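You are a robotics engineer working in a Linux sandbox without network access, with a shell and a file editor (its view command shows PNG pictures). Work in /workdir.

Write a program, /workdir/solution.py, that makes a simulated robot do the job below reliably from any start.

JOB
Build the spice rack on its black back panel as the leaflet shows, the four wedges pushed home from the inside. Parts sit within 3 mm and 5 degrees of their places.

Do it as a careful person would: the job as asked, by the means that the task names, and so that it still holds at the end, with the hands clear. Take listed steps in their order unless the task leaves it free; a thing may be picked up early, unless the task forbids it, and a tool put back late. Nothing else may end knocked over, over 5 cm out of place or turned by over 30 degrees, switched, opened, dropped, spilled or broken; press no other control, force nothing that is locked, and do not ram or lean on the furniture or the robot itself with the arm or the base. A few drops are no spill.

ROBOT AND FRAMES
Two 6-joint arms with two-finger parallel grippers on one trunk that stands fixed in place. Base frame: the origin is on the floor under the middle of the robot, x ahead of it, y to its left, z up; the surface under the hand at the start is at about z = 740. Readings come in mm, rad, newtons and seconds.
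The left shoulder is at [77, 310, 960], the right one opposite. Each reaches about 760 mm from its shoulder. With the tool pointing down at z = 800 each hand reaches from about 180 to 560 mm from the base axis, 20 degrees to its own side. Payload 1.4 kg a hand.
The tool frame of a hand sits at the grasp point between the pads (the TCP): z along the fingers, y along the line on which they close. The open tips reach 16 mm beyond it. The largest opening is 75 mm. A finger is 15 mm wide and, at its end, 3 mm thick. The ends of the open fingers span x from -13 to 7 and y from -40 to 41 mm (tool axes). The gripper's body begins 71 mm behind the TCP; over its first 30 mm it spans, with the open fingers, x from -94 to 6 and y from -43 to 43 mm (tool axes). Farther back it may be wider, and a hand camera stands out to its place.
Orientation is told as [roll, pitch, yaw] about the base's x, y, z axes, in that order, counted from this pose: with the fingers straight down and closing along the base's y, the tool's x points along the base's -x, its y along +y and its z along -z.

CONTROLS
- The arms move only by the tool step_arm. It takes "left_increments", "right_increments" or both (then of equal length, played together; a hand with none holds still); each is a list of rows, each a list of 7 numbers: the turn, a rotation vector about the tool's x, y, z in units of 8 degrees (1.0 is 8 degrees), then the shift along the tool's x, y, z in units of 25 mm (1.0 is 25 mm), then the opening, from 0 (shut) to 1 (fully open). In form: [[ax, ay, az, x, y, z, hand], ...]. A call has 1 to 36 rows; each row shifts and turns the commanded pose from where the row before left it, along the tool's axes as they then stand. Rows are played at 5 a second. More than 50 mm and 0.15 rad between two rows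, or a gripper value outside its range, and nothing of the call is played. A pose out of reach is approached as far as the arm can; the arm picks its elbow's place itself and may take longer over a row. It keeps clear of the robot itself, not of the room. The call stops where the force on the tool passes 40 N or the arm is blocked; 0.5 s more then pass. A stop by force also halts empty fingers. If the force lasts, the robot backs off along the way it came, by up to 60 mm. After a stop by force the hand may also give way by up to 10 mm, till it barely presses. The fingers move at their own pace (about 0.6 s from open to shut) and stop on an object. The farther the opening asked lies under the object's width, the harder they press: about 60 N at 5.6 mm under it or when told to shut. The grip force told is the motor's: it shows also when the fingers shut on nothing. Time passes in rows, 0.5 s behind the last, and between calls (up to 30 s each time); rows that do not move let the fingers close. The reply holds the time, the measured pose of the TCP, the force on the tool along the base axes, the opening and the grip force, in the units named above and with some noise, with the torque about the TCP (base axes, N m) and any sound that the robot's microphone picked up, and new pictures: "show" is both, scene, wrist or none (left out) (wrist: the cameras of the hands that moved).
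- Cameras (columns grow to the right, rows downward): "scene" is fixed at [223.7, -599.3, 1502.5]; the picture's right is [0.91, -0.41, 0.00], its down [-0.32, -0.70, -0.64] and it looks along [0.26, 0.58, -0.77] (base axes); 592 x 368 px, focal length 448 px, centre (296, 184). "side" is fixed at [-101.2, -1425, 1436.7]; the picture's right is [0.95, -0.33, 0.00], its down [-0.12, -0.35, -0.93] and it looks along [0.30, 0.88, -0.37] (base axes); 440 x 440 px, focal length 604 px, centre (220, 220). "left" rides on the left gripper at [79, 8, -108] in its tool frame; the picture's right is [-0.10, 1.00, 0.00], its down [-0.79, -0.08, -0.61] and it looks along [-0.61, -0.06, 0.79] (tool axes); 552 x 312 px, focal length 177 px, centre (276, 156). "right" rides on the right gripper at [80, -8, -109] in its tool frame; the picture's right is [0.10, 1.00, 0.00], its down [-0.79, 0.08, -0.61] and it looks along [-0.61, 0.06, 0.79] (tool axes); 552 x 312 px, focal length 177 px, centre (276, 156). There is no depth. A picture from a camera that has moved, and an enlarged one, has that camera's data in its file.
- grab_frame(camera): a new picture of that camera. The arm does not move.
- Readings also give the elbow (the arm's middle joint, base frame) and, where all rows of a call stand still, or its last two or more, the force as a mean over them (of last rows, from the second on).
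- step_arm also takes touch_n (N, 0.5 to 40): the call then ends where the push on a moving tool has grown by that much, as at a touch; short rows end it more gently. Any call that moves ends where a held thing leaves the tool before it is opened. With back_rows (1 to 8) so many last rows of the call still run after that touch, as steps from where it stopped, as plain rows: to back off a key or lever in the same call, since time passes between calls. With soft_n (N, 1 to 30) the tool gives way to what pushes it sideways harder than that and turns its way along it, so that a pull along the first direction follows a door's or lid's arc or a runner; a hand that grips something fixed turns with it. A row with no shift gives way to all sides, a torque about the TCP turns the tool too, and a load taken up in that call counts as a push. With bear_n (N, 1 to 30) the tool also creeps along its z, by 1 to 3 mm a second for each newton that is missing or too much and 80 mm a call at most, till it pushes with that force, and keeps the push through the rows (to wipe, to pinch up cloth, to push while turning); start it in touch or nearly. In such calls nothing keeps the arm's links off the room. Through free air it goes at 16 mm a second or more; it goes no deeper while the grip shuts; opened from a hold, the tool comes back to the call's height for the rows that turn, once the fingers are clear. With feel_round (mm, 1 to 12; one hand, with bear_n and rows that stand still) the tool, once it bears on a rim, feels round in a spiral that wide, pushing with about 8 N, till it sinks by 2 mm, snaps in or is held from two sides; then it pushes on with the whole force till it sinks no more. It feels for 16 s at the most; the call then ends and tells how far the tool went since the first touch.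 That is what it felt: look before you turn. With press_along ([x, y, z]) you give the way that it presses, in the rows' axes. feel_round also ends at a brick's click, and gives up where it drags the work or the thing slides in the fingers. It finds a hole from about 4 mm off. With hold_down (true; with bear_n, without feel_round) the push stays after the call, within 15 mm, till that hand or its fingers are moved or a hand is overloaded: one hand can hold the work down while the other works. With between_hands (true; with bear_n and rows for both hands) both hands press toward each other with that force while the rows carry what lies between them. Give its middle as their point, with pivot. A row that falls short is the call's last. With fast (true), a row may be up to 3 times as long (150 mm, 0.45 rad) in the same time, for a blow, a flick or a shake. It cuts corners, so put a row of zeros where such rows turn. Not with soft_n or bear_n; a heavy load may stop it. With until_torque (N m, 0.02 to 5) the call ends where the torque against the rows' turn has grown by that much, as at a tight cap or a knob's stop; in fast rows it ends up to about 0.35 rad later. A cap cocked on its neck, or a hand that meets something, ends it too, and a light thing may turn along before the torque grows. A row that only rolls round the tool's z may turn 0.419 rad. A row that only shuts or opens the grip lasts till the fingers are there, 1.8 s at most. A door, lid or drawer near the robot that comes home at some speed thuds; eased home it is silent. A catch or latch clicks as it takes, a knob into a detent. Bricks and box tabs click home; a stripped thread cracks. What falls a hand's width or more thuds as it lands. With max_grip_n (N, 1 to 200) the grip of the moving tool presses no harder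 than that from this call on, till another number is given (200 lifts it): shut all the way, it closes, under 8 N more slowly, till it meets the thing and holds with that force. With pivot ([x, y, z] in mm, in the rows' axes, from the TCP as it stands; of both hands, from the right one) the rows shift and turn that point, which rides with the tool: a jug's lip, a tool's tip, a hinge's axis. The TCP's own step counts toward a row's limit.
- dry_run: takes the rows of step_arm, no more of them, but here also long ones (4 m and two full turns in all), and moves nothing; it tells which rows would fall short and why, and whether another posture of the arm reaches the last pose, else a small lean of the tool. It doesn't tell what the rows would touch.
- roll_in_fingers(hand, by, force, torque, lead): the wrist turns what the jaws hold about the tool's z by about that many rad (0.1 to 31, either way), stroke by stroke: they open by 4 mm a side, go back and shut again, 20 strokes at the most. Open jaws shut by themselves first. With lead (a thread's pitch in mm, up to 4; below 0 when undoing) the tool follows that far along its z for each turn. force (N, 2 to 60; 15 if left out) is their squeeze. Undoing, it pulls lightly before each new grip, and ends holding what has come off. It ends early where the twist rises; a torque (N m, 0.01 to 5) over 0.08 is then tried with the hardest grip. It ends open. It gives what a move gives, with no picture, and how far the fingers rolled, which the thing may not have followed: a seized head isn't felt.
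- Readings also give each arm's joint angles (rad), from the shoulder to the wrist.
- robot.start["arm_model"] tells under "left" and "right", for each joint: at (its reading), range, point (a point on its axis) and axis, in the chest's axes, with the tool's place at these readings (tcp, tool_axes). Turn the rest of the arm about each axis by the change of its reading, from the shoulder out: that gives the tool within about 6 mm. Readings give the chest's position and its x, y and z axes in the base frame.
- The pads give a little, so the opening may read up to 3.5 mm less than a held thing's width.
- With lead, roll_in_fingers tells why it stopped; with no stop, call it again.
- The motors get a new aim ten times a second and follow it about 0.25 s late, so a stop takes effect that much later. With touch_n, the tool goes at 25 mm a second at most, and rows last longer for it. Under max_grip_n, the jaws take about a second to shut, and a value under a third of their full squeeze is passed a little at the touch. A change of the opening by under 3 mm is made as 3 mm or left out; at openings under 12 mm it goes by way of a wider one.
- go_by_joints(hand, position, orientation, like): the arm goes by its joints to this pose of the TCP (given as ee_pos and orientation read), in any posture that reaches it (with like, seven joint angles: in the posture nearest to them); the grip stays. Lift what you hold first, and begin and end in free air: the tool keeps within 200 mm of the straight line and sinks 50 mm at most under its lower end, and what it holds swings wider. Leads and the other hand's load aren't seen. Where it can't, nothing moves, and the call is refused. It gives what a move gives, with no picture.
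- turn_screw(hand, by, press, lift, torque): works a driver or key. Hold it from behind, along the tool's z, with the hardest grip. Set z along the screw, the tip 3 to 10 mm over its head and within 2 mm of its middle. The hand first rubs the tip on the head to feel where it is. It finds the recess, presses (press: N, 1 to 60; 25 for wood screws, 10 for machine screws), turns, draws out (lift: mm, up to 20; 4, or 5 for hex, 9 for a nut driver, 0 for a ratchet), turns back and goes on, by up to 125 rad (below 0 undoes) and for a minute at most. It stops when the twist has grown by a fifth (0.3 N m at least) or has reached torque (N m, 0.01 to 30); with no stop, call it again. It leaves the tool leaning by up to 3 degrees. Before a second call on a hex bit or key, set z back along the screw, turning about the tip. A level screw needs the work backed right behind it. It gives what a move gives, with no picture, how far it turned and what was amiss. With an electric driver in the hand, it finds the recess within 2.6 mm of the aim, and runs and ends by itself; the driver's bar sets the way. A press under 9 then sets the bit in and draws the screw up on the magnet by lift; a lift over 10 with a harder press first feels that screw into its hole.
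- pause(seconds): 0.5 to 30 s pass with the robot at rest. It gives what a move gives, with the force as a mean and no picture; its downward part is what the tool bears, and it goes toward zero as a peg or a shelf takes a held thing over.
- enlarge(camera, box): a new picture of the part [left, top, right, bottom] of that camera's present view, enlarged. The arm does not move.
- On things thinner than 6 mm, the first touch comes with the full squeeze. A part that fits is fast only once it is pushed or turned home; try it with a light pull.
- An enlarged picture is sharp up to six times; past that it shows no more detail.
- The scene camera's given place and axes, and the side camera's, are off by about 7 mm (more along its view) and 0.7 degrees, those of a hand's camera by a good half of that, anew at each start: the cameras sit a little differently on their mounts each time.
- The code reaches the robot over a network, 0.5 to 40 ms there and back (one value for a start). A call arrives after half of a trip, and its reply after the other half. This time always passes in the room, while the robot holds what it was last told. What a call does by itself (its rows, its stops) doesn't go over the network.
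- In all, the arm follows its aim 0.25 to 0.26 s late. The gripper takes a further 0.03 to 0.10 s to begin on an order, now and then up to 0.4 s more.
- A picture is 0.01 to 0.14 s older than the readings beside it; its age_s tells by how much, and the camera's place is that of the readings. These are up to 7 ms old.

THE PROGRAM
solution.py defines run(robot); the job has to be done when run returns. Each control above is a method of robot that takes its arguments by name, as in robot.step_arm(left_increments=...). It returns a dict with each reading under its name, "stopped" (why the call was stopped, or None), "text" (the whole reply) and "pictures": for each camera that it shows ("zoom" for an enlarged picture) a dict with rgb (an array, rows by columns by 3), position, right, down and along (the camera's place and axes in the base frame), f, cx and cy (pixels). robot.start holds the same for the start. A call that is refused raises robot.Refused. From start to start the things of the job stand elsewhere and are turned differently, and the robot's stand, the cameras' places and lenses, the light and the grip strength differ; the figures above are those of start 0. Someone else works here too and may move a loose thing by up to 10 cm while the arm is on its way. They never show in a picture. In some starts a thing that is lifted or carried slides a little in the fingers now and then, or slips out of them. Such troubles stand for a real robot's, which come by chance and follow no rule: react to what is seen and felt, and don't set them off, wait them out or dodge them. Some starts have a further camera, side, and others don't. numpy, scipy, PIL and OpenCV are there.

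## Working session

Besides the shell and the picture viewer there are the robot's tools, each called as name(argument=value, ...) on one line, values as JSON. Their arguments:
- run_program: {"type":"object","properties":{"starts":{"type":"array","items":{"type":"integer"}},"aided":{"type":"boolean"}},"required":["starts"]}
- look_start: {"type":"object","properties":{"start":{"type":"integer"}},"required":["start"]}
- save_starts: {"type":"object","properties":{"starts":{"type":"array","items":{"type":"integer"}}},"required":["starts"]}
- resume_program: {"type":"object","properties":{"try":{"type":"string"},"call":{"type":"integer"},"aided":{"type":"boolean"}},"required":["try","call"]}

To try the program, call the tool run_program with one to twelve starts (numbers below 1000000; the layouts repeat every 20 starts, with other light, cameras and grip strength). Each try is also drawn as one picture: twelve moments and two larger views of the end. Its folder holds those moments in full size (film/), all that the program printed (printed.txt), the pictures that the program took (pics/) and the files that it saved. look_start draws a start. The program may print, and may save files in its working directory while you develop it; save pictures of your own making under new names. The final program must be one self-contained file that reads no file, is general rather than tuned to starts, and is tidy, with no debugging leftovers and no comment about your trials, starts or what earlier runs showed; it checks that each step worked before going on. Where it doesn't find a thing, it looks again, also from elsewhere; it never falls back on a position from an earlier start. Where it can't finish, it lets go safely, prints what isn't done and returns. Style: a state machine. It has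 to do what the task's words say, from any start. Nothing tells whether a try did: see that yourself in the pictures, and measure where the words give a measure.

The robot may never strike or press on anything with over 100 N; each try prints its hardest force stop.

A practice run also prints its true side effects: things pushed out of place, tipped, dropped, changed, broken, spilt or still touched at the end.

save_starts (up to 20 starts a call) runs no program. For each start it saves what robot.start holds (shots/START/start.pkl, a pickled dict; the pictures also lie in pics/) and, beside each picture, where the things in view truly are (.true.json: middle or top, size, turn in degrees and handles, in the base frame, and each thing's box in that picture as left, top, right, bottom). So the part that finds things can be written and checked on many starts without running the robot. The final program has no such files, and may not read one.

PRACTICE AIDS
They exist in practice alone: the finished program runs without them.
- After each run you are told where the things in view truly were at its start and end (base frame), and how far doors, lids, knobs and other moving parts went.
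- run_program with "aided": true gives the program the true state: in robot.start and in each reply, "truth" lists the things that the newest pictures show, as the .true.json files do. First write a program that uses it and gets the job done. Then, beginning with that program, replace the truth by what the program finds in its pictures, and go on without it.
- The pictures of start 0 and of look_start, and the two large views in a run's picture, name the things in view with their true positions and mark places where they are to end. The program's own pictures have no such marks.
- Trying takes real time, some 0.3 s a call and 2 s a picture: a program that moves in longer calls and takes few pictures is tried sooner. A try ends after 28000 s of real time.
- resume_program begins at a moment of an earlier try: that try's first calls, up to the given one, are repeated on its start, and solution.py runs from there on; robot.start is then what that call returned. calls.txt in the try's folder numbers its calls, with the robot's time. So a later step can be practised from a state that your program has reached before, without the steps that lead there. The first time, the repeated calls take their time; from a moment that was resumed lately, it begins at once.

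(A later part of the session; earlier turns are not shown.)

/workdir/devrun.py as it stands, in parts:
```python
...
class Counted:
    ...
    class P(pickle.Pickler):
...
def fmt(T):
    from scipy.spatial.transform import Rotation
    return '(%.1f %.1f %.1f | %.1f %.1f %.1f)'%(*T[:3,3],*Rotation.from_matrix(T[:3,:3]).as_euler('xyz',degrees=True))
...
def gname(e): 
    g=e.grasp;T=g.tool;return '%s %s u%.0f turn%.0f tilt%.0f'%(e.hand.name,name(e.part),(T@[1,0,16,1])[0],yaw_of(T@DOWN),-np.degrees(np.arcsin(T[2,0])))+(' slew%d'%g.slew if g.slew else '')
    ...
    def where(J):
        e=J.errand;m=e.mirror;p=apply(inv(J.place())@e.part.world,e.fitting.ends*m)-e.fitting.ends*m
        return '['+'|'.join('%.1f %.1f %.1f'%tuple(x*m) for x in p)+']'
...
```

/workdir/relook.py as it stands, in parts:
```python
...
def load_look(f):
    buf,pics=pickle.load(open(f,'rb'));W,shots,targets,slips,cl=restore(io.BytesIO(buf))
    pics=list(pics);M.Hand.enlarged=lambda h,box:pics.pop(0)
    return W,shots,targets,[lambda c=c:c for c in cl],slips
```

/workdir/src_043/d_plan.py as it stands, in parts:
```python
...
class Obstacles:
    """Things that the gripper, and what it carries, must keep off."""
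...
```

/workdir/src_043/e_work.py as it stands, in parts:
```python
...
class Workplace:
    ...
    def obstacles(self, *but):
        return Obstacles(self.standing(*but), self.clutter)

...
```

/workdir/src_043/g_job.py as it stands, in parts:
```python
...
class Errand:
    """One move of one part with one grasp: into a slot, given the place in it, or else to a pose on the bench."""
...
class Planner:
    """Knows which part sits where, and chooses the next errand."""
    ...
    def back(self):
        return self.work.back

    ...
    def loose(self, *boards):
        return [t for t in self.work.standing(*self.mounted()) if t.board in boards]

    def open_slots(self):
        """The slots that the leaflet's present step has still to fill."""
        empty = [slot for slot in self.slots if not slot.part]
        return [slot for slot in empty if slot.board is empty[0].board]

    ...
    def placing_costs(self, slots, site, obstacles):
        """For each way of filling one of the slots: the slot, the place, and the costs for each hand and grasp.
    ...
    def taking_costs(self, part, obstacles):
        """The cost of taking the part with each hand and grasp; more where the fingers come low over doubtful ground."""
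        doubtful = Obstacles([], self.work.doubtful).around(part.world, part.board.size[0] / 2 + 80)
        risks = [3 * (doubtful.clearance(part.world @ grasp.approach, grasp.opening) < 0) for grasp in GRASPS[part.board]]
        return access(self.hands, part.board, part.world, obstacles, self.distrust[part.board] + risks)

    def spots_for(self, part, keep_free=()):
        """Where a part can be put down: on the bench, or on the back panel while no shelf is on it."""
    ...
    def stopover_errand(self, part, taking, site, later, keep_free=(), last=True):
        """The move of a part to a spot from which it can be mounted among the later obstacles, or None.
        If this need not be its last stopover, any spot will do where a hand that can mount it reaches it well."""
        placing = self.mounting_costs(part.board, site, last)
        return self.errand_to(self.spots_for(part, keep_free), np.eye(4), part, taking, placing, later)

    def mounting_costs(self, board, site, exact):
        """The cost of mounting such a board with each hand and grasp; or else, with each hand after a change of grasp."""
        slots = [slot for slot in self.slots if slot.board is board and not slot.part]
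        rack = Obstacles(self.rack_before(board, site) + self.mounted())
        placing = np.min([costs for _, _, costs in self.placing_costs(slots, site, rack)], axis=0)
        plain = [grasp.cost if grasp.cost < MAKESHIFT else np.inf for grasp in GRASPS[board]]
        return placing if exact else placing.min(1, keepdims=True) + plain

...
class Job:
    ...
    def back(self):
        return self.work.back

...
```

```bash
cd /workdir; cat src/g_job.py
```

```text
# ---------------------------------------------------------------- the joints of the rack

# The leading edge's offset from its place, the part's tilt, and the force to push with.
Stroke = collections.namedtuple("Stroke", "offset tilt force", defaults=[(0, 0, 0), (0, 0, 0)])

# A run-up to a pose just short of a touch, which is aimed by eye to within the slack; the pushes that follow;
# and for each end of the leading edge how near its place these have to bring it.
Stage = collections.namedtuple("Stage", "run_up aim slack pushes depths")


def straight_in(aim, way, slack, pushes, depths):
    return Stage(aim._replace(offset=np.subtract(aim.offset, 12 * np.array(way))), aim, slack, pushes, depths)


def home(force, ends):
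    return Stage(None, None, None, [Stroke((0, 0, 0), force=force)], [1.5] * ends)


def swaying(stroke, force):
    return [stroke._replace(force=np.add(stroke.force, way * np.array(force))) for way in (1, -1, 0)]


class Fitting:
    """How a part is worked into its place, in the axes of that place. A leading edge of the part goes in first,
    with the part tilted; a push to the side then finds the wall of the hole, and the part is straightened.
    The whole can be mirrored. A part that slides in over a bed first feels the bed's height."""

    def __init__(self, entry, way, sway, ends, mirrors, stages, bed=None):
        self.entry, self.way, self.sway, self.ends = shift(*entry), np.array(way), sway, np.array(ends, float)
        self.mirrors, self.stages, self.bed = [np.array(m) for m in mirrors], stages, bed

    def pose(self, mirror, stroke):
        """The part's pose relative to its place."""
        R = (rot("x", stroke.tilt[0]) @ rot("y", stroke.tilt[1]) @ rot("z", stroke.tilt[2]))[:3, :3] * np.outer(mirror, mirror)
        lead = self.ends[0] * mirror
        return pose(lead + stroke.offset * mirror, R) @ shift(*-lead)

    def misses(self, mirror, wanted, actual):
        """For each end of the leading edge, the way from where it is to where it should be."""
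        return apply(wanted, self.ends * mirror) - apply(actual, self.ends * mirror)

    def stage_at(self, mirror, actual):
        """The number of the first stage that a part at this pose has not passed."""
        misses = self.misses(mirror, np.eye(4), actual)
        astray = np.abs(misses[:, self.way == 0]).max(1) > 4
        passed = [(np.isinf(s.depths) | (misses @ self.way < s.depths) & ~astray).all() for s in self.stages]
        return (passed + [False]).index(False)

    def play(self, scale=1.0):
        """Covariance of a part that is in its place, but perhaps not quite home."""
        return spread(0.2 + 2 * np.abs(self.way), [0.3, 0.8, 0.2]) * scale ** 2

    def drag(self):
        """Covariance of the rack's slide when the part is pushed or pulled, which it only does from the side."""
        return on_bench(8, 3) * np.hypot(*self.way[:2])


DOWNWARD, OUTWARD = (0, 0, -1), (1, 0, 0)


def halving_joint(half_span, entry):
    return Fitting((0, 0, entry), DOWNWARD, (2, 0, 0), [(half_span, 0, -30), (-half_span, 0, -30)], [(1, 1, 1)], [
        straight_in(Stroke((0, 0, 63)), DOWNWARD, (0.6, 0.6, 1.3), [Stroke((0, 0, 53))], (56.5, 56.5)),
        straight_in(Stroke((0, 0, 33)), DOWNWARD, (0.6, 1.0, 1.3), [Stroke((0, 0, 24))], (27.5, 27.5)),
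        home((0, 0, -4), 2)])


FITTINGS = {
    SIDE: Fitting((0, 0, 38), DOWNWARD, (0, 1.5, 0), [(-60, 6, -49), (69, 6, -49)], [(1, 1, 1), (1, -1, 1)], [
        straight_in(Stroke((0, -1.6, 14), (-11, 0, 0)), DOWNWARD, (0.5, 0.6, 1.2), [
            Stroke((0, -1.6, 9.6), (-11, 0, 0)),
            Stroke((0, 0, 9), (-11, 0, 0), (0, 1.8, 0)),
            Stroke((0, 0, 5.5), (-5, 0, 0), (0, 1.2, 0))], (8.3, 8.3)),
        home((0, 0, -4), 2)]),
    SHELF: halving_joint(SIDE_X, 104),
    DIVIDER: halving_joint(45, 84),
    RAIL: Fitting((0, 0, 50), DOWNWARD, (2.2, 0, 0), [(106, 0, -4.5), (-106, 0, -4.5)], [(1, 1, 1), (-1, 1, 1)], [
        straight_in(Stroke((1.8, 0, 29), (0, 9, 0)), DOWNWARD, [(0.7, 1.0, 1.2), (2, 2, 4)], [
            Stroke((1.8, 0, 23.7), (0, 9, 0)),
            Stroke((0, 0, 23), (0, 9, 0), (-1.8, 0, 0)),
            Stroke((0, 0, 21.5), (0, 4.5, 0), (-0.8, 0, 0))], (24.5, np.inf)),
        Stage(Stroke((0, 0, 21.5), (0, 4.5, 0)), Stroke((0, 0, 21.5), (0, 2.3, 0)), [(2, 2, 2), (0.6, 1.3, 1.5)],
              swaying(Stroke((0, 0, 22.5), (0, 0.2, 0)), (2.2, 0, 0)) + [Stroke((0, 0, 22.5), (0, -0.9, 0))], (25.5, 24.3)),
        home((0, 0, -4), 2)]),
    WEDGE: Fitting((-42, 0, 26), OUTWARD, (0, 1.5, 0), [(23, 4.5, -11)], [(1, 1, 1), (1, -1, 1)], [
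        straight_in(Stroke((-34, -2, 1.4), (0, 3, -12)), OUTWARD, (2, 0.8, 0.55), [
            Stroke((-28, -2, 1.4), (0, 3, -12)),
            Stroke((-27.5, 0, 1.4), (0, 3, -12), (0.4, 1.3, 0)),
            Stroke((-24, 0, 1), (0, 2, -4), (0.8, 0.8, 0)),
            Stroke((-17, 0, 0.6), (0, 1, 0), (1, 0, 0))], [24.5]),
        home((2.5, 0, 0), 1)], bed=Stroke((-40, -2, 0), (0, 5, -12))),
}


class Slot:
    """A place on the back panel, the ways round that a part may sit in it, and the part that sits there."""

    def __init__(self, board, place, turns=(0,)):
        self.board, self.places = board, [place @ rot("z", turn) for turn in turns]
        self.part, self.place, self.pressings = None, None, 0

    def is_home(self):
        if self.part is None:
            return False
        misses = FITTINGS[self.board].misses(1, self.place, self.part.local)
        return np.linalg.norm(misses, axis=1).max() < 1.8


def leaflet_order():
    return ([Slot(SIDE, shift(x, 0, 43.5) @ rot("z", 90)) for x in (-SIDE_X, SIDE_X)]
            + [Slot(SHELF, shift(0, y, 36), (0, 180)) for y in SHELF_Y]
            + [Slot(DIVIDER, shift(0, np.mean(SHELF_Y), 36), (90, -90))]
            + [Slot(RAIL, shift(0, y, 70.5), (0, 180)) for y in RAIL_Y]
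            + [Slot(WEDGE, rot("z", turn) @ shift(SIDE_X + 1, way * y, 86)) for turn, way in ((0, 1), (180, -1)) for y in RAIL_Y])


class Errand:
    """One move of one part with one grasp: into a slot, given the place in it, or else to a pose on the bench."""

    def __init__(self, cost, hands, costs, part, target, slot=None):
        self.choice = np.unravel_index(costs.argmin(), costs.shape)
        self.cost, self.hand, self.grasp = cost, hands[self.choice[0]], GRASPS[part.board][self.choice[1]]
        self.part, self.target, self.slot = part, target, slot
        self.fitting, self.mirror, self.trim = FITTINGS.get(part.board), None, np.eye(4)
        self.stage, self.jams = None, 0

    def is_deep_in(self):
        return self.stage is not None and self.stage >= len(self.fitting.stages) - 1


# ---------------------------------------------------------------- choosing what to do

class Planner:
    """Knows which part sits where, and chooses the next errand."""

    def __init__(self, work):
        self.work, self.hands, self.slots = work, work.hands, leaflet_order()
        self.stopovers, self.bad_spots = collections.Counter(), []
        self.distrust = {board: np.zeros((2, len(choices))) for board, choices in GRASPS.items()}

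    @property
    def back(self):
        return self.work.back

    def mounted(self):
        return [slot.part for slot in self.slots if slot.part]

    def loose(self, *boards):
        return [t for t in self.work.standing(*self.mounted()) if t.board in boards]

    def open_slots(self):
        """The slots that the leaflet's present step has still to fill."""
        empty = [slot for slot in self.slots if not slot.part]
        return [slot for slot in empty if slot.board is empty[0].board]

    def forget(self, part):
        self.work.remove(part)
        for slot in self.slots:
            slot.part = None if slot.part is part else slot.part

    def adopt_mounted(self):
        """Counts a part that was found anew as mounted if it sticks in an open slot."""
        for slot in self.open_slots():
            for part, place in itertools.product(self.loose(slot.board), slot.places):
                off = inv(self.back.world @ place) @ part.world
                if not slot.part and FITTINGS[slot.board].stage_at(1, off) > 0 and np.all(np.array(gap(off, np.eye(4))) < (30, 15)):
                    part.attach(self.back)
                    slot.part, slot.place = part, place

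    def building_site(self):
        """Where the back panel should lie so that both hands reach every joint: the farther aside, the nearer."""
        def best_x(y):
            return 428 - abs(y) / 2

        T = self.back.world
        square = 90 * np.sign(yaw_of(T))
        fixed = self.work.obstacles(self.back, *self.loose(RAIL, WEDGE))
        if -45 < T[0, 3] - best_x(T[1, 3]) < 15 and abs(yaw_of(T) - square) < 10 and fixed.room_for(BACK, T) > 6:
            return T
        sites = [shift(best_x(y), y, T[2, 3]) @ rot("z", square) for y in range(-120, 121, 4)]
        return max(sites, key=lambda S: min(fixed.room_for(BACK, S), 40) - 0.05 * abs(S[1, 3]))

    def way_to(self, site):
        """Poses for the back panel on its way to the site, turning early or late as the holders allow."""
        T, fixed = self.back.world, self.work.obstacles(self.back, *self.loose(RAIL, WEDGE))
        steps, turn = np.linspace(0, 1, 13), wrap(yaw_of(site) - yaw_of(T))
        ways = [[shift(*(T[:3, 3] + s * (site - T)[:3, 3])) @ rot("z", yaw_of(T) + turn * s ** power) for s in steps]
                for power in (1, 0.5, 2)]
        return max(ways, key=lambda way: sum(min(fixed.room_for(BACK, S), 10) for S in way))

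    def rack_before(self, board, site):
        """The rack as it will stand at the site when the turn of this kind of part has come."""
        earlier = itertools.takewhile(lambda slot: slot.board is not board, self.slots)
        return [Node(site, None, BACK)] + [Node(site @ s.places[0], None, s.board) for s in earlier]

    def placing_costs(self, slots, site, obstacles):
        """For each way of filling one of the slots: the slot, the place, and the costs for each hand and grasp.
        A wedge can be steered into its hole only while the hand's camera is on the side of its tip."""
        board = slots[0].board
        fine_work = np.array([np.inf if board is WEDGE and (g.tool[0, 0] < 0.5 or g.cost >= MAKESHIFT) else g.cost
                              for g in GRASPS[board]])
        return [(slot, place, access(self.hands, board, site @ place, obstacles, fine_work, site @ place @ FITTINGS[board].entry))
                for slot in slots for place in slot.places]

    def taking_costs(self, part, obstacles):
        """The cost of taking the part with each hand and grasp; more where the fingers come low over doubtful ground."""
        doubtful = Obstacles([], self.work.doubtful).around(part.world, part.board.size[0] / 2 + 80)
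        risks = [3 * (doubtful.clearance(part.world @ grasp.approach, grasp.opening) < 0) for grasp in GRASPS[part.board]]
        return access(self.hands, part.board, part.world, obstacles, self.distrust[part.board] + risks)

    def spots_for(self, part, keep_free=()):
        """Where a part can be put down: on the bench, or on the back panel while no shelf is on it."""
        spots = self.work.bench.spots(part.board, self.work.standing(part) + list(keep_free))
        if part.board is SIDE:
            obstacles = self.work.obstacles(part)
            poses = [self.back.world @ shift(x, 0, 55) @ rot("z", yaw) for x in (-20, 0, 20) for yaw in range(0, 360, 15)]
            spots += [(T, 0.5) for T in poses if obstacles.room_for(SIDE, T) > 25]
        return [(T, drawback + 6 * sum(np.all(np.array(gap(T, bad)) < (70, 50)) for bad in self.bad_spots)) for T, drawback in spots]

    def stopover_errand(self, part, taking, site, later, keep_free=(), last=True):
        """The move of a part to a spot from which it can be mounted among the later obstacles, or None.
        If this need not be its last stopover, any spot will do where a hand that can mount it reaches it well."""
        placing = self.mounting_costs(part.board, site, last)
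        return self.errand_to(self.spots_for(part, keep_free), np.eye(4), part, taking, placing, later)

    def mounting_costs(self, board, site, exact):
        """The cost of mounting such a board with each hand and grasp; or else, with each hand after a change of grasp."""
        slots = [slot for slot in self.slots if slot.board is board and not slot.part]
        rack = Obstacles(self.rack_before(board, site) + self.mounted())
        placing = np.min([costs for _, _, costs in self.placing_costs(slots, site, rack)], axis=0)
        plain = [grasp.cost if grasp.cost < MAKESHIFT else np.inf for grasp in GRASPS[board]]
        return placing if exact else placing.min(1, keepdims=True) + plain

    def errand_to(self, spots, release, part, taking, placing, later):
        cost, costs, T = stopover(self.hands, part.board, spots, release, taking, placing, self.work.obstacles(part), later)
        return None if T is None else Errand(cost + 2 + 4 * self.stopovers[part], self.hands, costs, part, T)

    def righting_errand(self, part, taking, site):
        """The move that sets a fallen part right, or else lays it on a face from which it can be set right; or None."""
        board, later = part.board, self.work.obstacles(part)
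        spots = self.spots_for(part, [Node(T, None, BACK) for T in self.way_to(site)])
        for_righting = np.tile(np.min([from_above(board, T) for T in RIGHTED[board]], axis=0), (2, 1))

        def letting_go(attitude, placing):
            settled, released = board.set_on(-board.size[2] / 2, flattened(attitude)), board.set_on(2.5 - board.size[2] / 2, attitude)
            return self.errand_to([(T @ settled, drawback) for T, drawback in spots], inv(settled) @ released, part, taking, placing, later)

        for attitudes, placing in ((RIGHTED[board], self.mounting_costs(board, site, False)), (ON_A_FACE[board], for_righting)):
            errands = [letting_go(attitude, placing) for attitude in attitudes]
            if any(errands):
                return min(filter(None, errands), key=lambda errand: errand.cost)
        return None

    def tidying_errand(self, site):
        """The next move for a rail or wedge that has fallen over, or None."""
        fallen = [part for part in self.loose(RAIL, WEDGE) if not is_upright(part) and self.stopovers[part] < 4]
        errands = (self.righting_errand(part, self.taking_costs(part, self.work.obstacles(part)), site) for part in fallen)
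        return next(filter(None, errands), None)

    def clearing_errand(self, site):
        """The move of a rail or wedge that is in the back panel's way, or that the rack would put out of reach."""
        way = self.way_to(site)
        for part in self.loose(RAIL, WEDGE):
            neighbours = [t for t in self.work.standing(part, self.back) if t.board in FIXTURES + (part.board,)]
            later = Obstacles(neighbours + self.rack_before(part.board, site), self.work.clutter)
< truncated lines 268-361 >
...     for hand in self.hands:
            for heading in (-30, 30, 0):
                if self.work.find_mount(hand):
                    break
                self.work.travel(hand, shift(330, hand.side * 250, 960) @ rot("z", heading) @ DOWN)
        return self.survey

    def survey(self):
        self.surveys, self.errand = self.surveys + 1, None
        missing = Survey.go_round(self.work, self.surveys - 1).run()
        if BACK in missing or missing and self.surveys == 1:
            raise Setback(f"a {NAMES[missing[0]]} cannot be found")
        self.plan.adopt_mounted()
        return self.choose

    def choose(self):
        plan = self.plan
        self.errand = plan.pressing_errand()
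        if self.errand:
            return self.take_hold_again
        if not plan.open_slots():
            return self.inspect
        site = plan.building_site() if self.drawings < self.MOST_DRAWINGS else self.back.world
        self.errand = plan.tidying_errand(site)
        if self.errand:
            return self.pick_up
        if self.drawings < self.MOST_DRAWINGS:
            self.errand = plan.clearing_errand(site)
            if self.errand:
                return self.pick_up
            self.errand = None if site is self.back.world else plan.drawing_errand(site)
            if self.errand:
                return self.draw_back_near
            self.drawings = self.MOST_DRAWINGS
        self.errand = plan.building_errand()
        return self.pick_up

    # -- moving parts about

    def draw_back_near(self):
        """Pinches the back panel between a slot and its edge and slides it to the building site."""
        back, site, hand, grasp = self.back, self.errand.target, self.errand.hand, self.errand.grasp
        self.drawings += 1
        self.work.close_on(hand, back, grasp)
        asked = back.world
        for _ in range(7):
            distance, angle = gap(back.world, site)
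            if distance < 8 and angle < 3:
                break
            T = self.plan.way_to(site)[int(np.ceil(12 * min(1, 45 / distance, 9 / (angle + 0.01))))]
            lead = to_vector(inv(back.world) @ asked)
            asked = T @ from_vector(np.r_[lead[:3].clip(-20, 20), lead[3:].clip(-0.1, 0.1)])
            hand.glide(asked @ grasp.tool, speed=50)
            back.local = levelled(hand.pose @ inv(grasp.tool), site[2, 3])
            self.belief.put(back, on_bench(5, 3))
            if self.work.look([hand], [back])[back] != SEEN:
                break
        hand.glide(hand.pose)
        self.work.open_and_leave(hand)
        self.belief.widen(back, on_bench(2, 1.5))
        if self.work.look([hand], [back], slips={back: on_bench(10, 6)})[back] != SEEN:
            raise Lost(back)
        return self.choose

    def pick_up(self):
        errand = self.errand
        self.work.take(errand.hand, errand.part, errand.grasp)
        self.work.carry(errand.hand, LIFT @ errand.part.world, speed=50)
        return self.line_up if errand.slot else self.put_down

    def put_down(self):
        self.plan.stopovers[self.errand.part] += 1
        self.work.put_down(self.errand.hand, self.errand.target)
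        return self.choose

    # -- working a part into its place

    def place(self):
        return self.back.world @ self.errand.target @ self.errand.trim

    def rack(self):
        return [self.back] + self.plan.mounted()

    def pose_for(self, stroke):
        return self.place() @ self.errand.fitting.pose(self.errand.mirror, stroke)

    def misses(self, stroke):
        errand = self.errand
        return errand.fitting.misses(errand.mirror, errand.fitting.pose(errand.mirror, stroke), inv(self.place()) @ errand.part.world)

    def look_at_joint(self, play):
        """Looks at the held part and the rack, and again more widely if they do not show where they were.
        Returns the stage that the part has got to."""
        errand = self.errand
        for doubt in (on_bench(1.5 * play, 0.6 * play), on_bench(14, 5)):
            self.belief.widen(self.back, doubt)
            verdicts = self.work.look_at_held(errand.hand, self.rack(), errand.fitting.ends, play)
            if verdicts[errand.part] == SEEN and list(verdicts.values()).count(MISSING) <= len(self.rack()) / 4:
                break
        if verdicts.pop(errand.part) != SEEN:
            raise Setback(f"a {NAMES[errand.part.board]} cannot be made out in the fingers")
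        if SEEN not in verdicts.values():
            raise Lost(self.back)
        return errand.fitting.stage_at(errand.mirror, inv(self.place()) @ errand.part.world)

    def easiest_mirror(self):
        """The way of tilting the part that leaves the arm most room; after a jam, the other way if there is room."""
        errand, obstacles = self.errand, self.work.obstacles()
        hand, fitting = errand.hand, errand.fitting

        def ease(mirror):
            tool = self.place() @ fitting.pose(mirror, fitting.stages[0].pushes[0]) @ inv(errand.part.local)
            room = min(hand.postures([tool])[1][0], 0.3) + min(obstacles.clearance(tool, hand.width), 3) / 10
            return room - 0.2 * (mirror is errand.mirror and errand.jams % 2 == 0)
        return max(fitting.mirrors, key=ease)

    def line_up(self):
        """Brings the part before its place, and the other hand to where it can watch."""
        errand = self.errand
        hand, fitting, entry = errand.hand, errand.fitting, self.place() @ errand.fitting.entry
        errand.mirror, errand.stage = self.easiest_mirror(), None
        self.work.bring(hand, entry)
        if not fitting.bed:
            poses = [self.pose_for(fitting.stages[0].aim), entry, self.place()]
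            tools = np.array(poses) @ inv(errand.part.local)
            self.work.eyes = self.work.watch(hand, [*tools, tools[-1] @ HOVER], apply(poses[0], fitting.ends), entry[:3, 1])
        self.look_at_joint(1.5)
        errand.stage = 0
        return self.feel_bed if fitting.bed else self.insert

    def feel_bed(self):
        """Sets the part's leading edge on the bed that it is to slide over, and notes the height that it shows there."""
        errand = self.errand
        self.work.touch_down(errand.hand, self.pose_for(errand.fitting.bed))
        self.look_at_joint(0.5)
        errand.trim = errand.trim @ shift(z=-self.misses(errand.fitting.bed)[0, 2])
        return self.insert

    def home_in(self, stage):
        """Runs the held part up to a pose, again and again, until it is felt and seen to end in line.
        The joints stick in small moves, but a run from the same way ends in the same place."""
        hand = self.errand.hand
        for attempt in range(10):
            self.work.carry(hand, *[self.pose_for(stage.run_up)] * 2, self.pose_for(stage.aim), speed=30)
            slack = np.array(stage.slack) * (1 + attempt / 8)
            if (np.abs(self.misses(stage.aim)) < slack).all():
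                self.look_at_joint(0.2)
                if (np.abs(self.misses(stage.aim)) < 1.2 * slack).all():
                    break
            if hand.is_bearing():
                break
            hand.allow_for_lag(0.7 if attempt < 3 else 0.4)

    def push(self, strokes):
        """Plays the strokes, and returns the stage that the part has got to."""
        errand, axes = self.errand, self.place()[:3, :3]
        for stroke in strokes:
            T = self.pose_for(stroke)
            push = (axes @ (stroke.force * errand.mirror), apply(T, errand.fitting.ends.mean(0) * errand.mirror))
            self.work.carry(errand.hand, T, T, speed=35, pushes=[push] * 2)
        self.belief.widen(self.back, errand.fitting.drag())
        return self.look_at_joint(0.7)

    def insert(self):
        """Takes the part through one stage of its way in."""
        errand, fitting = self.errand, self.errand.fitting
        stage = fitting.stages[errand.stage]
        if stage.aim:
            self.home_in(stage)
        reached = self.push(stage.pushes)
        if reached <= errand.stage:
            last = stage.pushes[-1]
            reached = self.push(swaying(last._replace(force=np.multiply(last.force, 1.5)), fitting.sway))
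        jammed, errand.stage = reached <= errand.stage, reached
        if reached == len(fitting.stages):
            return self.release
        return self.back_off if jammed else self.insert

    def draw_out(self):
        """Draws the part straight back until it is felt and, if it can be made out, seen to be clear of the rack."""
        errand, way = self.errand, self.errand.fitting.way
        for _ in range(6):
            left = -errand.fitting.entry[:3, 3] @ way - (self.misses(Stroke((0, 0, 0))) @ way).min()
            if left < 3:
                return
            now = inv(self.place()) @ errand.part.world
            self.work.carry(errand.hand, *[self.place() @ shift(*-min(left, 25) * way) @ now] * 2, speed=40)
            self.belief.widen(self.back, errand.fitting.drag())
            with contextlib.suppress(Setback):
                self.look_at_joint(0.7)
            errand.hand.allow_for_lag(0.5)
        raise Setback(f"a {NAMES[errand.part.board]} does not come back out")

    def back_off(self):
        """After a jam: tries the stage again, the first one from afar. A part that is nearly home is let go."""
        errand = self.errand
        errand.jams += 1
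        if errand.is_deep_in():
            return self.release if errand.jams >= 3 else self.insert
        if errand.jams >= self.MOST_JAMS:
            raise Setback(f"a {NAMES[errand.part.board]} does not go in")
        if errand.stage > 0:
            return self.insert
        self.draw_out()
        return self.line_up

    def check_seats(self, slots, points):
        """Looks how the slots' parts sit. Those that are home count as exactly there."""
        for slot in slots:
            self.belief.put(slot.part, FITTINGS[slot.board].play())
        slips = {slot.part: FITTINGS[slot.board].play(3) for slot in slots}
        verdicts = self.work.look(self.work.eyes, self.rack(), self.work.close_ups(self.back, points), slips)
        for slot in slots:
            if slot.is_home():
                slot.part.local = slot.place
                self.belief.put(slot.part, SEATED)
        return verdicts

    def release(self):
        """Lets the part go and looks whether it sits in its place."""
        errand = self.errand
        hand, part, slot, way = errand.hand, errand.part, errand.slot, errand.fitting.way
        short = shift(*-way * max(0, (self.misses(Stroke((0, 0, 0))) @ way).mean()))
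        self.work.carry(hand, self.place() @ short)
        slot.part, slot.place = part, errand.target
        self.work.let_go(hand, slot.place @ short, self.back, SEATED)
        self.belief.widen(self.back, on_bench(3, 1.5) + errand.fitting.drag())
        if self.check_seats([slot], apply(slot.place, errand.fitting.ends))[part] == MISSING:
            raise Lost(part)
        return self.choose

    def take_hold_again(self):
        """Grips a mounted part that is not quite home."""
        errand = self.errand
        self.work.take(errand.hand, errand.part, errand.grasp)
        errand.slot.part, errand.mirror, errand.stage = None, errand.fitting.mirrors[0], len(errand.fitting.stages) - 1
        errand.stage = min(self.look_at_joint(1.0), errand.stage)
        return self.insert if errand.stage else self.back_off

    # -- checking, recovering and ending

    def inspect(self):
        """Looks at the whole rack, with each hand from its own end, and goes by the mean of both looks."""
        work, slots, looks = self.work, self.plan.slots, []
        self.inspections += 1
        for hand in self.hands:
            work.make_way_for(hand)
            end = SIDE_X * np.sign(hand.side * self.back.world[1, 0])
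            points = np.array([(end, y, 80) for y in RAIL_Y])
            work.eyes = work.watch(work.other(hand), [work.other(hand).pose], apply(self.back.world, points), self.back.world[:3, 1])
            self.belief.widen(self.back, on_bench(2, 1))
            verdicts = self.check_seats(slots, points)
            looks.append([(verdicts[slot.part], slot.part.local) for slot in slots])
        for slot, (one, first), (other, second) in zip(slots, *looks):
            if one == other == MISSING and slot.board is WEDGE:
                raise Lost(slot.part)
            slot.part.local = between(first, second, [0.5])[0]
        return None if all(slot.is_home() for slot in slots) or self.inspections >= 3 else self.choose

    def recover(self):
        """Frees the hands, and then has the bench looked over."""
        for hand in self.hands:
            if hand.held and hand.is_holding():
                if self.errand.is_deep_in():
                    return self.leave_in_place
                self.riddances += 1
                if self.riddances <= self.MOST_RIDDANCES:
                    return self.set_aside
                hand.lower_until_touch()
            if hand.held:
                part, hand.held = hand.held, None
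                self.plan.forget(part)
            if hand.grasp:
                self.work.open_and_leave(hand)
        self.riddances = 0
        return self.survey

    def leave_in_place(self):
        """Lets go of a part that may be fast in the rack. It counts as mounted, but not as home."""
        errand, fitting = self.errand, self.errand.fitting
        errand.slot.part, errand.slot.place = errand.part, errand.target
        self.work.let_go(errand.hand, errand.target @ shift(*-3 * fitting.way), self.back, fitting.play(2))
        return self.recover

    def set_aside(self):
        """Takes the held part out of the rack and puts it down where it can be taken afresh."""
        errand = self.errand
        if errand.stage is not None:
            self.draw_out()
            errand.stage = None
        self.work.make_way_for(errand.hand)
        self.errand = self.plan.riddance_errand(errand)
        if self.errand is None:
            self.errand, errand.jams = errand, 0
            return self.line_up if errand.slot else self.put_down
        self.put_down()
        return self.recover

    def finish(self):
        """Lets go of what is still held, on whatever is below it, clears the hands away and tells what is not done."""
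        for hand in self.hands:
            with contextlib.suppress(*self.troubles):
                if hand.held:
                    hand.lower_until_touch()
            with contextlib.suppress(*self.troubles):
                hand.held = None
                if hand.grasp:
                    self.work.open_and_leave(hand)
        for hand in self.hands * 2:
            with contextlib.suppress(*self.troubles):
                self.work.park(hand)
        undone = collections.Counter(NAMES[slot.board] for slot in self.plan.slots if not slot.is_home())
        print("Not done: " + ", ".join(f"{n} x {name}" for name, n in undone.items()) if undone else "The spice rack is built.")
```

```bash
cd /workdir; sed -n 262,365p src/g_job.py; cat t45.py; cat relook.py; tail -40 runs/043_start158/log.txt
```

```text
    def clearing_errand(self, site):
        """The move of a rail or wedge that is in the back panel's way, or that the rack would put out of reach."""
        way = self.way_to(site)
        for part in self.loose(RAIL, WEDGE):
            neighbours = [t for t in self.work.standing(part, self.back) if t.board in FIXTURES + (part.board,)]
            later = Obstacles(neighbours + self.rack_before(part.board, site), self.work.clutter)
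            in_the_way = min(Obstacles([part]).room_for(BACK, T) for T in way) < 10 and site is not self.back.world
            if self.stopovers[part] < 2 and (in_the_way or self.taking_costs(part, later).min() > 7):
                errand = self.stopover_errand(part, self.taking_costs(part, self.work.obstacles(part)), site, later,
                                              [Node(T, None, BACK) for T in way])
                if errand:
                    return errand
        return None

    def drawing_errand(self, site):
        obstacles, costs = self.work.obstacles(self.back), self.distrust[BACK]
        for T in self.way_to(site)[::6]:
            costs = access(self.hands, BACK, T, obstacles, costs, T)
        return Errand(costs.min(), self.hands, costs, self.back, site) if np.isfinite(costs.min()) else None

    def building_errand(self):
        """The easiest move that brings the leaflet's present step forward."""
        slots, site = self.open_slots(), self.back.world
        ways = self.placing_costs(slots, site, self.work.obstacles())
        taking = {part: self.taking_costs(part, self.work.obstacles(part)) for part in self.loose(slots[0].board)}
        errands = [Errand((taking[part] + placing).min(), self.hands, taking[part] + placing, part, place, slot)
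                   for part in taking for slot, place, placing in ways]
        for last, part in itertools.product((True, False), sorted(taking, key=lambda p: taking[p].min())):
            least = taking[part].min() + min(costs.min() for _, _, costs in ways) + (4 if last else 20)
            if least < min(e.cost for e in errands):
                errands += filter(None, [self.stopover_errand(part, taking[part], site, self.work.obstacles(part), last=last)])
        best = min(errands, key=lambda e: e.cost, default=None)
        if best is None or not np.isfinite(best.cost):
            raise Setback(f"no {NAMES[slots[0].board]} is in sight and in reach")
        return best

    def pressing_errand(self):
        """The grasp on a mounted part that is not quite home, or None."""
        for slot in self.slots:
            if slot.part and not slot.is_home() and slot.pressings < 2:
                slot.pressings += 1
                costs = self.placing_costs([slot], self.back.world, self.work.obstacles(slot.part))
                costs = next(c for _, place, c in costs if place is slot.place)
                if np.isfinite(costs.min()):
                    return Errand(costs.min(), self.hands, costs, slot.part, slot.place, slot)
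        return None

    def riddance_errand(self, errand):
        """The move that gets the part of a failed errand out of the hand, or None."""
        taking = np.full_like(self.distrust[errand.part.board], np.inf)
        taking[errand.choice] = 0
        upright = self.stopover_errand(errand.part, taking, self.back.world, self.work.obstacles(), last=False)
        return upright or (self.righting_errand(errand.part, taking, self.back.world) if errand.part.board in RIGHTED else None)


# ---------------------------------------------------------------- the job

class Job:
    """The state machine. Each state does one step and returns the next state."""

    MOST_STEPS, MOST_SETBACKS, MOST_JAMS, MOST_DRAWINGS, MOST_RIDDANCES = 320, 14, 6, 3, 2

    def __init__(self, robot):
        self.work = Workplace(robot)
        self.plan, self.hands, self.belief = Planner(self.work), self.work.hands, self.work.belief
        self.troubles = (Setback, robot.Refused, np.linalg.LinAlgError)
        self.errand, self.surveys, self.drawings, self.riddances, self.inspections = None, 0, 0, 0, 0

    def run(self):
        state, setbacks = self.prepare, 0
        for _ in range(self.MOST_STEPS):
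            try:
                state = state()
            except self.troubles as trouble:
                print("Setback:", trouble)
                self.note(trouble)
                setbacks += 1
                state = self.recover if setbacks <= self.MOST_SETBACKS else None
            if state is None:
                break
        self.finish()

    @property
    def back(self):
        return self.work.back

    def note(self, trouble):
        """Makes the plan shun the grasp and the spot that were in use, and forget a part that has gone."""
        errand = self.errand
        if errand:
            self.plan.distrust[errand.part.board][errand.choice] += 2
            self.plan.bad_spots += [errand.target] if errand.hand.held and not errand.slot else []
        if isinstance(trouble, Lost) and trouble.part is not self.back:
            self.plan.forget(trouble.part)

    # -- finding things and choosing

    def prepare(self):
        """Finds how each camera sits on its hand, against another background if the fingers do not stand out."""
        for hand in self.hands:
            for heading in (-30, 30, 0):
                if self.work.find_mount(hand):
                    break
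                self.work.travel(hand, shift(330, hand.side * 250, 960) @ rot("z", heading) @ DOWN)
from relook import *
W,shots,targets,cl,slips=load_look(sys.argv[1]);P=Planner(W)
for h in W.hands: h.held=None
p=max(W.all(WEDGE),key=lambda p:p.world[0,3]);print(fmt(p.world),[fmt(t.world) for t in W.all(LEAFLET)])
def show(tag,ob):
    c=P.taking_costs(p,ob);o=np.argsort(c.ravel())[:4]
    print(tag,[gname(Errand(0,W.hands,np.where(np.arange(c.size).reshape(c.shape)==k,0,1),p,None))+' %.1f'%c.ravel()[k] for k in o if np.isfinite(c.ravel()[k])])
show('all',W.obstacles(p));show('no clutter',Obstacles(W.standing(p)));show('no leaflet',W.obstacles(p,*W.all(LEAFLET)));show('none',Obstacles([]))
print(W.hands[0].overhead);ov=W.hands[0].overhead;W.hands[0].overhead=np.zeros((0,2,3));show('no overhead',W.obstacles(p))
c=W.clutter;c=c[np.linalg.norm(c[:,:2]-p.world[:2,3],axis=1)<120];print(len(c),c.min(0) if len(c) else '',c.max(0) if len(c) else '')
from devrun import *
import io
def load_look(f):
    buf,pics=pickle.load(open(f,'rb'));W,shots,targets,slips,cl=restore(io.BytesIO(buf))
    pics=list(pics);M.Hand.enlarged=lambda h,box:pics.pop(0)
    return W,shots,targets,[lambda c=c:c for c in cl],slips
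 pick_up c1127 L163(0.99) L164(1.00) L165(0.96) line_up c1141 L166(0.93) eyes 1 mirror 1 feel_bed c1144 td(-1.2 0N) td(3.7 4N) L167(0.85) trim 0.2
 insert0 c1149 home*2 L169(0.98)[-34.3 -1.9 1.2] Fz0 push[-28.4 -1.6 1.3][-27.5 2.6 1.5][-23.1 1.6 2.5][-15.2 0.3 1.8] L170(1.00)[-16.9 0.4 2.5] Fz-1 ->1
 insert1 c1161 push[2.8 1.8 1.2] L171(0.97)[1.0 0.5 0.9] Fz2 ->2
 release c1164 L172(0.98 back 3.2/0.2) off 1.1Setback: no wedge is in sight and in reach

 recover c1169
 survey c1169 32s back(391 -92 746|-95) wedge(680 206 751|-8)Setback: no wedge is in sight and in reach

 recover c1201
 survey c1201 31s back(390 -91 746|-95) wedge(679 206 751|-9)Setback: no wedge is in sight and in reach

 recover c1237
 survey c1237 35s back(391 -91 746|-95) wedge(679 207 751|-8)Setback: no wedge is in sight and in reach

 recover c1269
 survey c1269 44s back(391 -91 746|-95) wedge(679 207 751|-8)Setback: no wedge is in sight and in reach

 recover c1305
 survey c1305 33s back(391 -91 746|-95) wedge(680 207 751|-9)Setback: no wedge is in sight and in reach

 recover c1336
 survey c1336 34s back(391 -91 746|-95) wedge(679 207 751|-8)Setback: no wedge is in sight and in reach

 recover c1371
 survey c1371 35s back(391 -91 746|-95) wedge(679 207 751|-8)Setback: no wedge is in sight and in reach

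 recover c1408
 survey c1408 36s back(391 -91 746|-95) wedge(679 207 751|-9)Setback: no wedge is in sight and in reach

 recover c1443
 survey c1443 46s back(391 -91 746|-95) wedge(679 206 751|-9)Setback: no wedge is in sight and in reach

 recover c1482
 survey c1482 39s back(391 -91 746|-95) wedge(679 207 751|-8)Setback: no wedge is in sight and in reach

 recover c1517
 survey c1517 43s back(391 -91 746|-95) wedge(679 207 751|-8)Setback: no wedge is in sight and in reach

 finish c1553Not done: 1 x wedge
END c1554 10 mounted; real 35 min cpu 358 s
```

```bash
cd /workdir; export OMP_NUM_THREADS=1 OPENBLAS_NUM_THREADS=1; cat > t46.py <<'EOF'
from relook import *
W,shots,targets,cl,slips=load_look(sys.argv[1]);P=Planner(W)
for h in W.hands: h.held=None
# rebuild slots
for t in W.things:
    if t.parent is W.back:
        s,pl=min(((s,pl) for s in P.slots if s.board is t.board and not s.part for pl in s.places),key=lambda x:sum(gap(x[1],t.local)))
        s.part,s.place=t,pl
print([ (NAMES[s.board],s.part is not None) for s in P.slots])
site=W.back.world;print(fmt(site))
slots=P.open_slots()
def show(tag,c,board=WEDGE):
    o=np.argsort(c.ravel())[:4];p=W.all(board)[0]
    print(tag,[gname(Errand(0,W.hands,np.where(np.arange(c.size).reshape(c.shape)==k,0,1),p,None))+' %.1f'%c.ravel()[k] for k in o if np.isfinite(c.ravel()[k])])
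for s,pl,c in P.placing_costs(slots,site,W.obstacles()): show('place all '+fmt(pl),c)
for s,pl,c in P.placing_costs(slots,site,Obstacles([])): show('place none '+fmt(pl),c)
show('mounting',P.mounting_costs(WEDGE,site,True))
for p in P.loose(WEDGE):
    tk=P.taking_costs(p,W.obstacles(p));show('take '+fmt(p.world),tk)
    for last in (True,False):
        e=P.stopover_errand(p,tk,site,W.obstacles(p),last=last);print(last,e and (e.cost,fmt(e.target)))
    print(len(P.spots_for(p)))
EOF
python3 t46.py runs/043_start158/L/172.pkl; grep -n "wedge\|WEDGE" runs/043_start158/log.txt | head -30 | cut -c1-260
```

```text
[('side panel', True), ('side panel', True), ('shelf', True), ('shelf', True), ('divider', True), ('rail', True), ('rail', True), ('wedge', True), ('wedge', True), ('wedge', True), ('wedge', False)]
(392.9 -87.8 746.4 | 0.2 -0.5 -94.6)
place all (-101.0 58.0 86.0 | 0.0 0.0 180.0) []
place none (-101.0 58.0 86.0 | 0.0 0.0 180.0) ['left wedge u-18 turn180 tilt24 1.6', 'left wedge u-15 turn180 tilt24 slew48 2.2', 'left wedge u-15 turn180 tilt24 slew-48 2.2', 'left wedge u-15 turn180 tilt24 slew-32 2.2']
mounting []
take (679.3 206.5 751.1 | 0.0 -0.0 -8.0) ['left wedge u-18 turn0 tilt32 1.3', 'left wedge u-15 turn0 tilt32 slew-16 2.1', 'left wedge u-15 turn0 tilt32 slew16 2.1', 'left wedge u-15 turn0 tilt38 slew-16 2.2']
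True None
False None
702
7:choose 8s right wedge u-15 turn180 tilt16 cost 9.9 from (429 -234|166) to (372 -488|120)
8: pick_up c98 L11(0.93) L12(0.91) L13(0.96 wedge 2.1/1.5) put_down c110 L14(1.00) td(0.0 2N) td(3.6 14N) L15(1.00)
21: survey c196 55s back(389 -85 745|-91) shelf(502 -265 777|0) shelf(502 -320 776|0) side(501 105 795|0) rail(355 193 745|-120) rail(299 -393 744|-90) divider(500 215 776|0) wedge(475 281 751|-75) wedge(372 -489 751|120) wedge(679 207 751|-8) wedge(421 -419 7
47: survey c511 41s back(390 -81 746|-91) shelf(520 -459 770|30) rail(355 193 745|-120) rail(299 -392 744|-90) divider(501 215 776|0) wedge(476 282 751|-75) wedge(372 -489 751|120) wedge(679 207 751|-8) wedge(421 -419 751|-159)
74:choose 3s right wedge u-18 turn180 tilt8 cost 1.2 from (372 -489|120) SLOT (101 -32|0)
75: pick_up c870 L115(1.00) L116(0.96) L117(0.97 wedge 0.4/1.5) line_up c886 L118(1.00 wedge 0.7/1.6) eyes 1 mirror 1 feel_bed c890 td(-0.9 -1N) td(3.5 12N) L119(0.96) trim 0.7
79:choose 2s right wedge u-18 turn180 tilt8 cost 1.3 from (421 -419|-158) SLOT (101 58|0)
82:INJECT wedge stage 0 reached 1 blind False
88: survey c976 33s back(390 -82 746|-91) wedge(476 281 751|-76) wedge(679 206 751|-8) wedge(360 -393 751|150)
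89:choose 2s right wedge u-18 turn180 tilt4 cost 1.3 from (360 -393|150) SLOT (101 58|0)
93: insert0 c1069 home*4 L151(0.96)[-34.7 -2.9 0.8] Fz-0 push[-27.7 -3.2 1.0][-28.3 6.5 2.3][-25.9 8.1 1.5][-24.2 6.7 1.3] L152(1.00 back 3.8/0.4)[-28.9 8.2 1.2] Fz1 ->0 push[-25.0 9.8 1.4][-21.3 0.0 0.9][-21.0 1.2 1.2] L153(1.00 back 5.2/2.1 -wedge)[-28.2 3.6
94: back_off c1088 L154(0.96 back 4.6/0.5 -wedge) L155(0.93) line_up c1094 L156(1.00 -wedge) eyes 1 mirror -1 feel_bed c1098 td(0.3 -1N) td(4.1 8N) L157(0.98 -wedge) trim 1.2
95: insert0 c1103 home*6 L159(0.98 -wedge)[-33.4 -1.0 1.1] Fz-0 push[-28.1 -1.4 0.5][-26.3 2.0 0.7][-23.3 1.5 1.9][-13.9 0.5 1.1] L160(1.00 -wedge)[-14.7 -0.1 1.5] Fz-1 ->1
96: insert1 c1119 push[4.3 0.7 1.5] L161(1.00 -wedge)[1.4 0.1 1.0] Fz1 ->2
98:choose 1s left wedge u-18 turn180 tilt8 cost 1.8 from (476 281|-76) SLOT (-101 -32|180)
102: release c1164 L172(0.98 back 3.2/0.2) off 1.1Setback: no wedge is in sight and in reach
105: survey c1169 32s back(391 -92 746|-95) wedge(680 206 751|-8)Setback: no wedge is in sight and in reach
108: survey c1201 31s back(390 -91 746|-95) wedge(679 206 751|-9)Setback: no wedge is in sight and in reach
111: survey c1237 35s back(391 -91 746|-95) wedge(679 207 751|-8)Setback: no wedge is in sight and in reach
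114: survey c1269 44s back(391 -91 746|-95) wedge(679 207 751|-8)Setback: no wedge is in sight and in reach
117: survey c1305 33s back(391 -91 746|-95) wedge(680 207 751|-9)Setback: no wedge is in sight and in reach
120: survey c1336 34s back(391 -91 746|-95) wedge(679 207 751|-8)Setback: no wedge is in sight and in reach
123: survey c1371 35s back(391 -91 746|-95) wedge(679 207 751|-8)Setback: no wedge is in sight and in reach
126: survey c1408 36s back(391 -91 746|-95) wedge(679 207 751|-9)Setback: no wedge is in sight and in reach
129: survey c1443 46s back(391 -91 746|-95) wedge(679 206 751|-9)Setback: no wedge is in sight and in reach
132: survey c1482 39s back(391 -91 746|-95) wedge(679 207 751|-8)Setback: no wedge is in sight and in reach
135: survey c1517 43s back(391 -91 746|-95) wedge(679 207 751|-8)Setback: no wedge is in sight and in reach
137: finish c1553Not done: 1 x wedge
```

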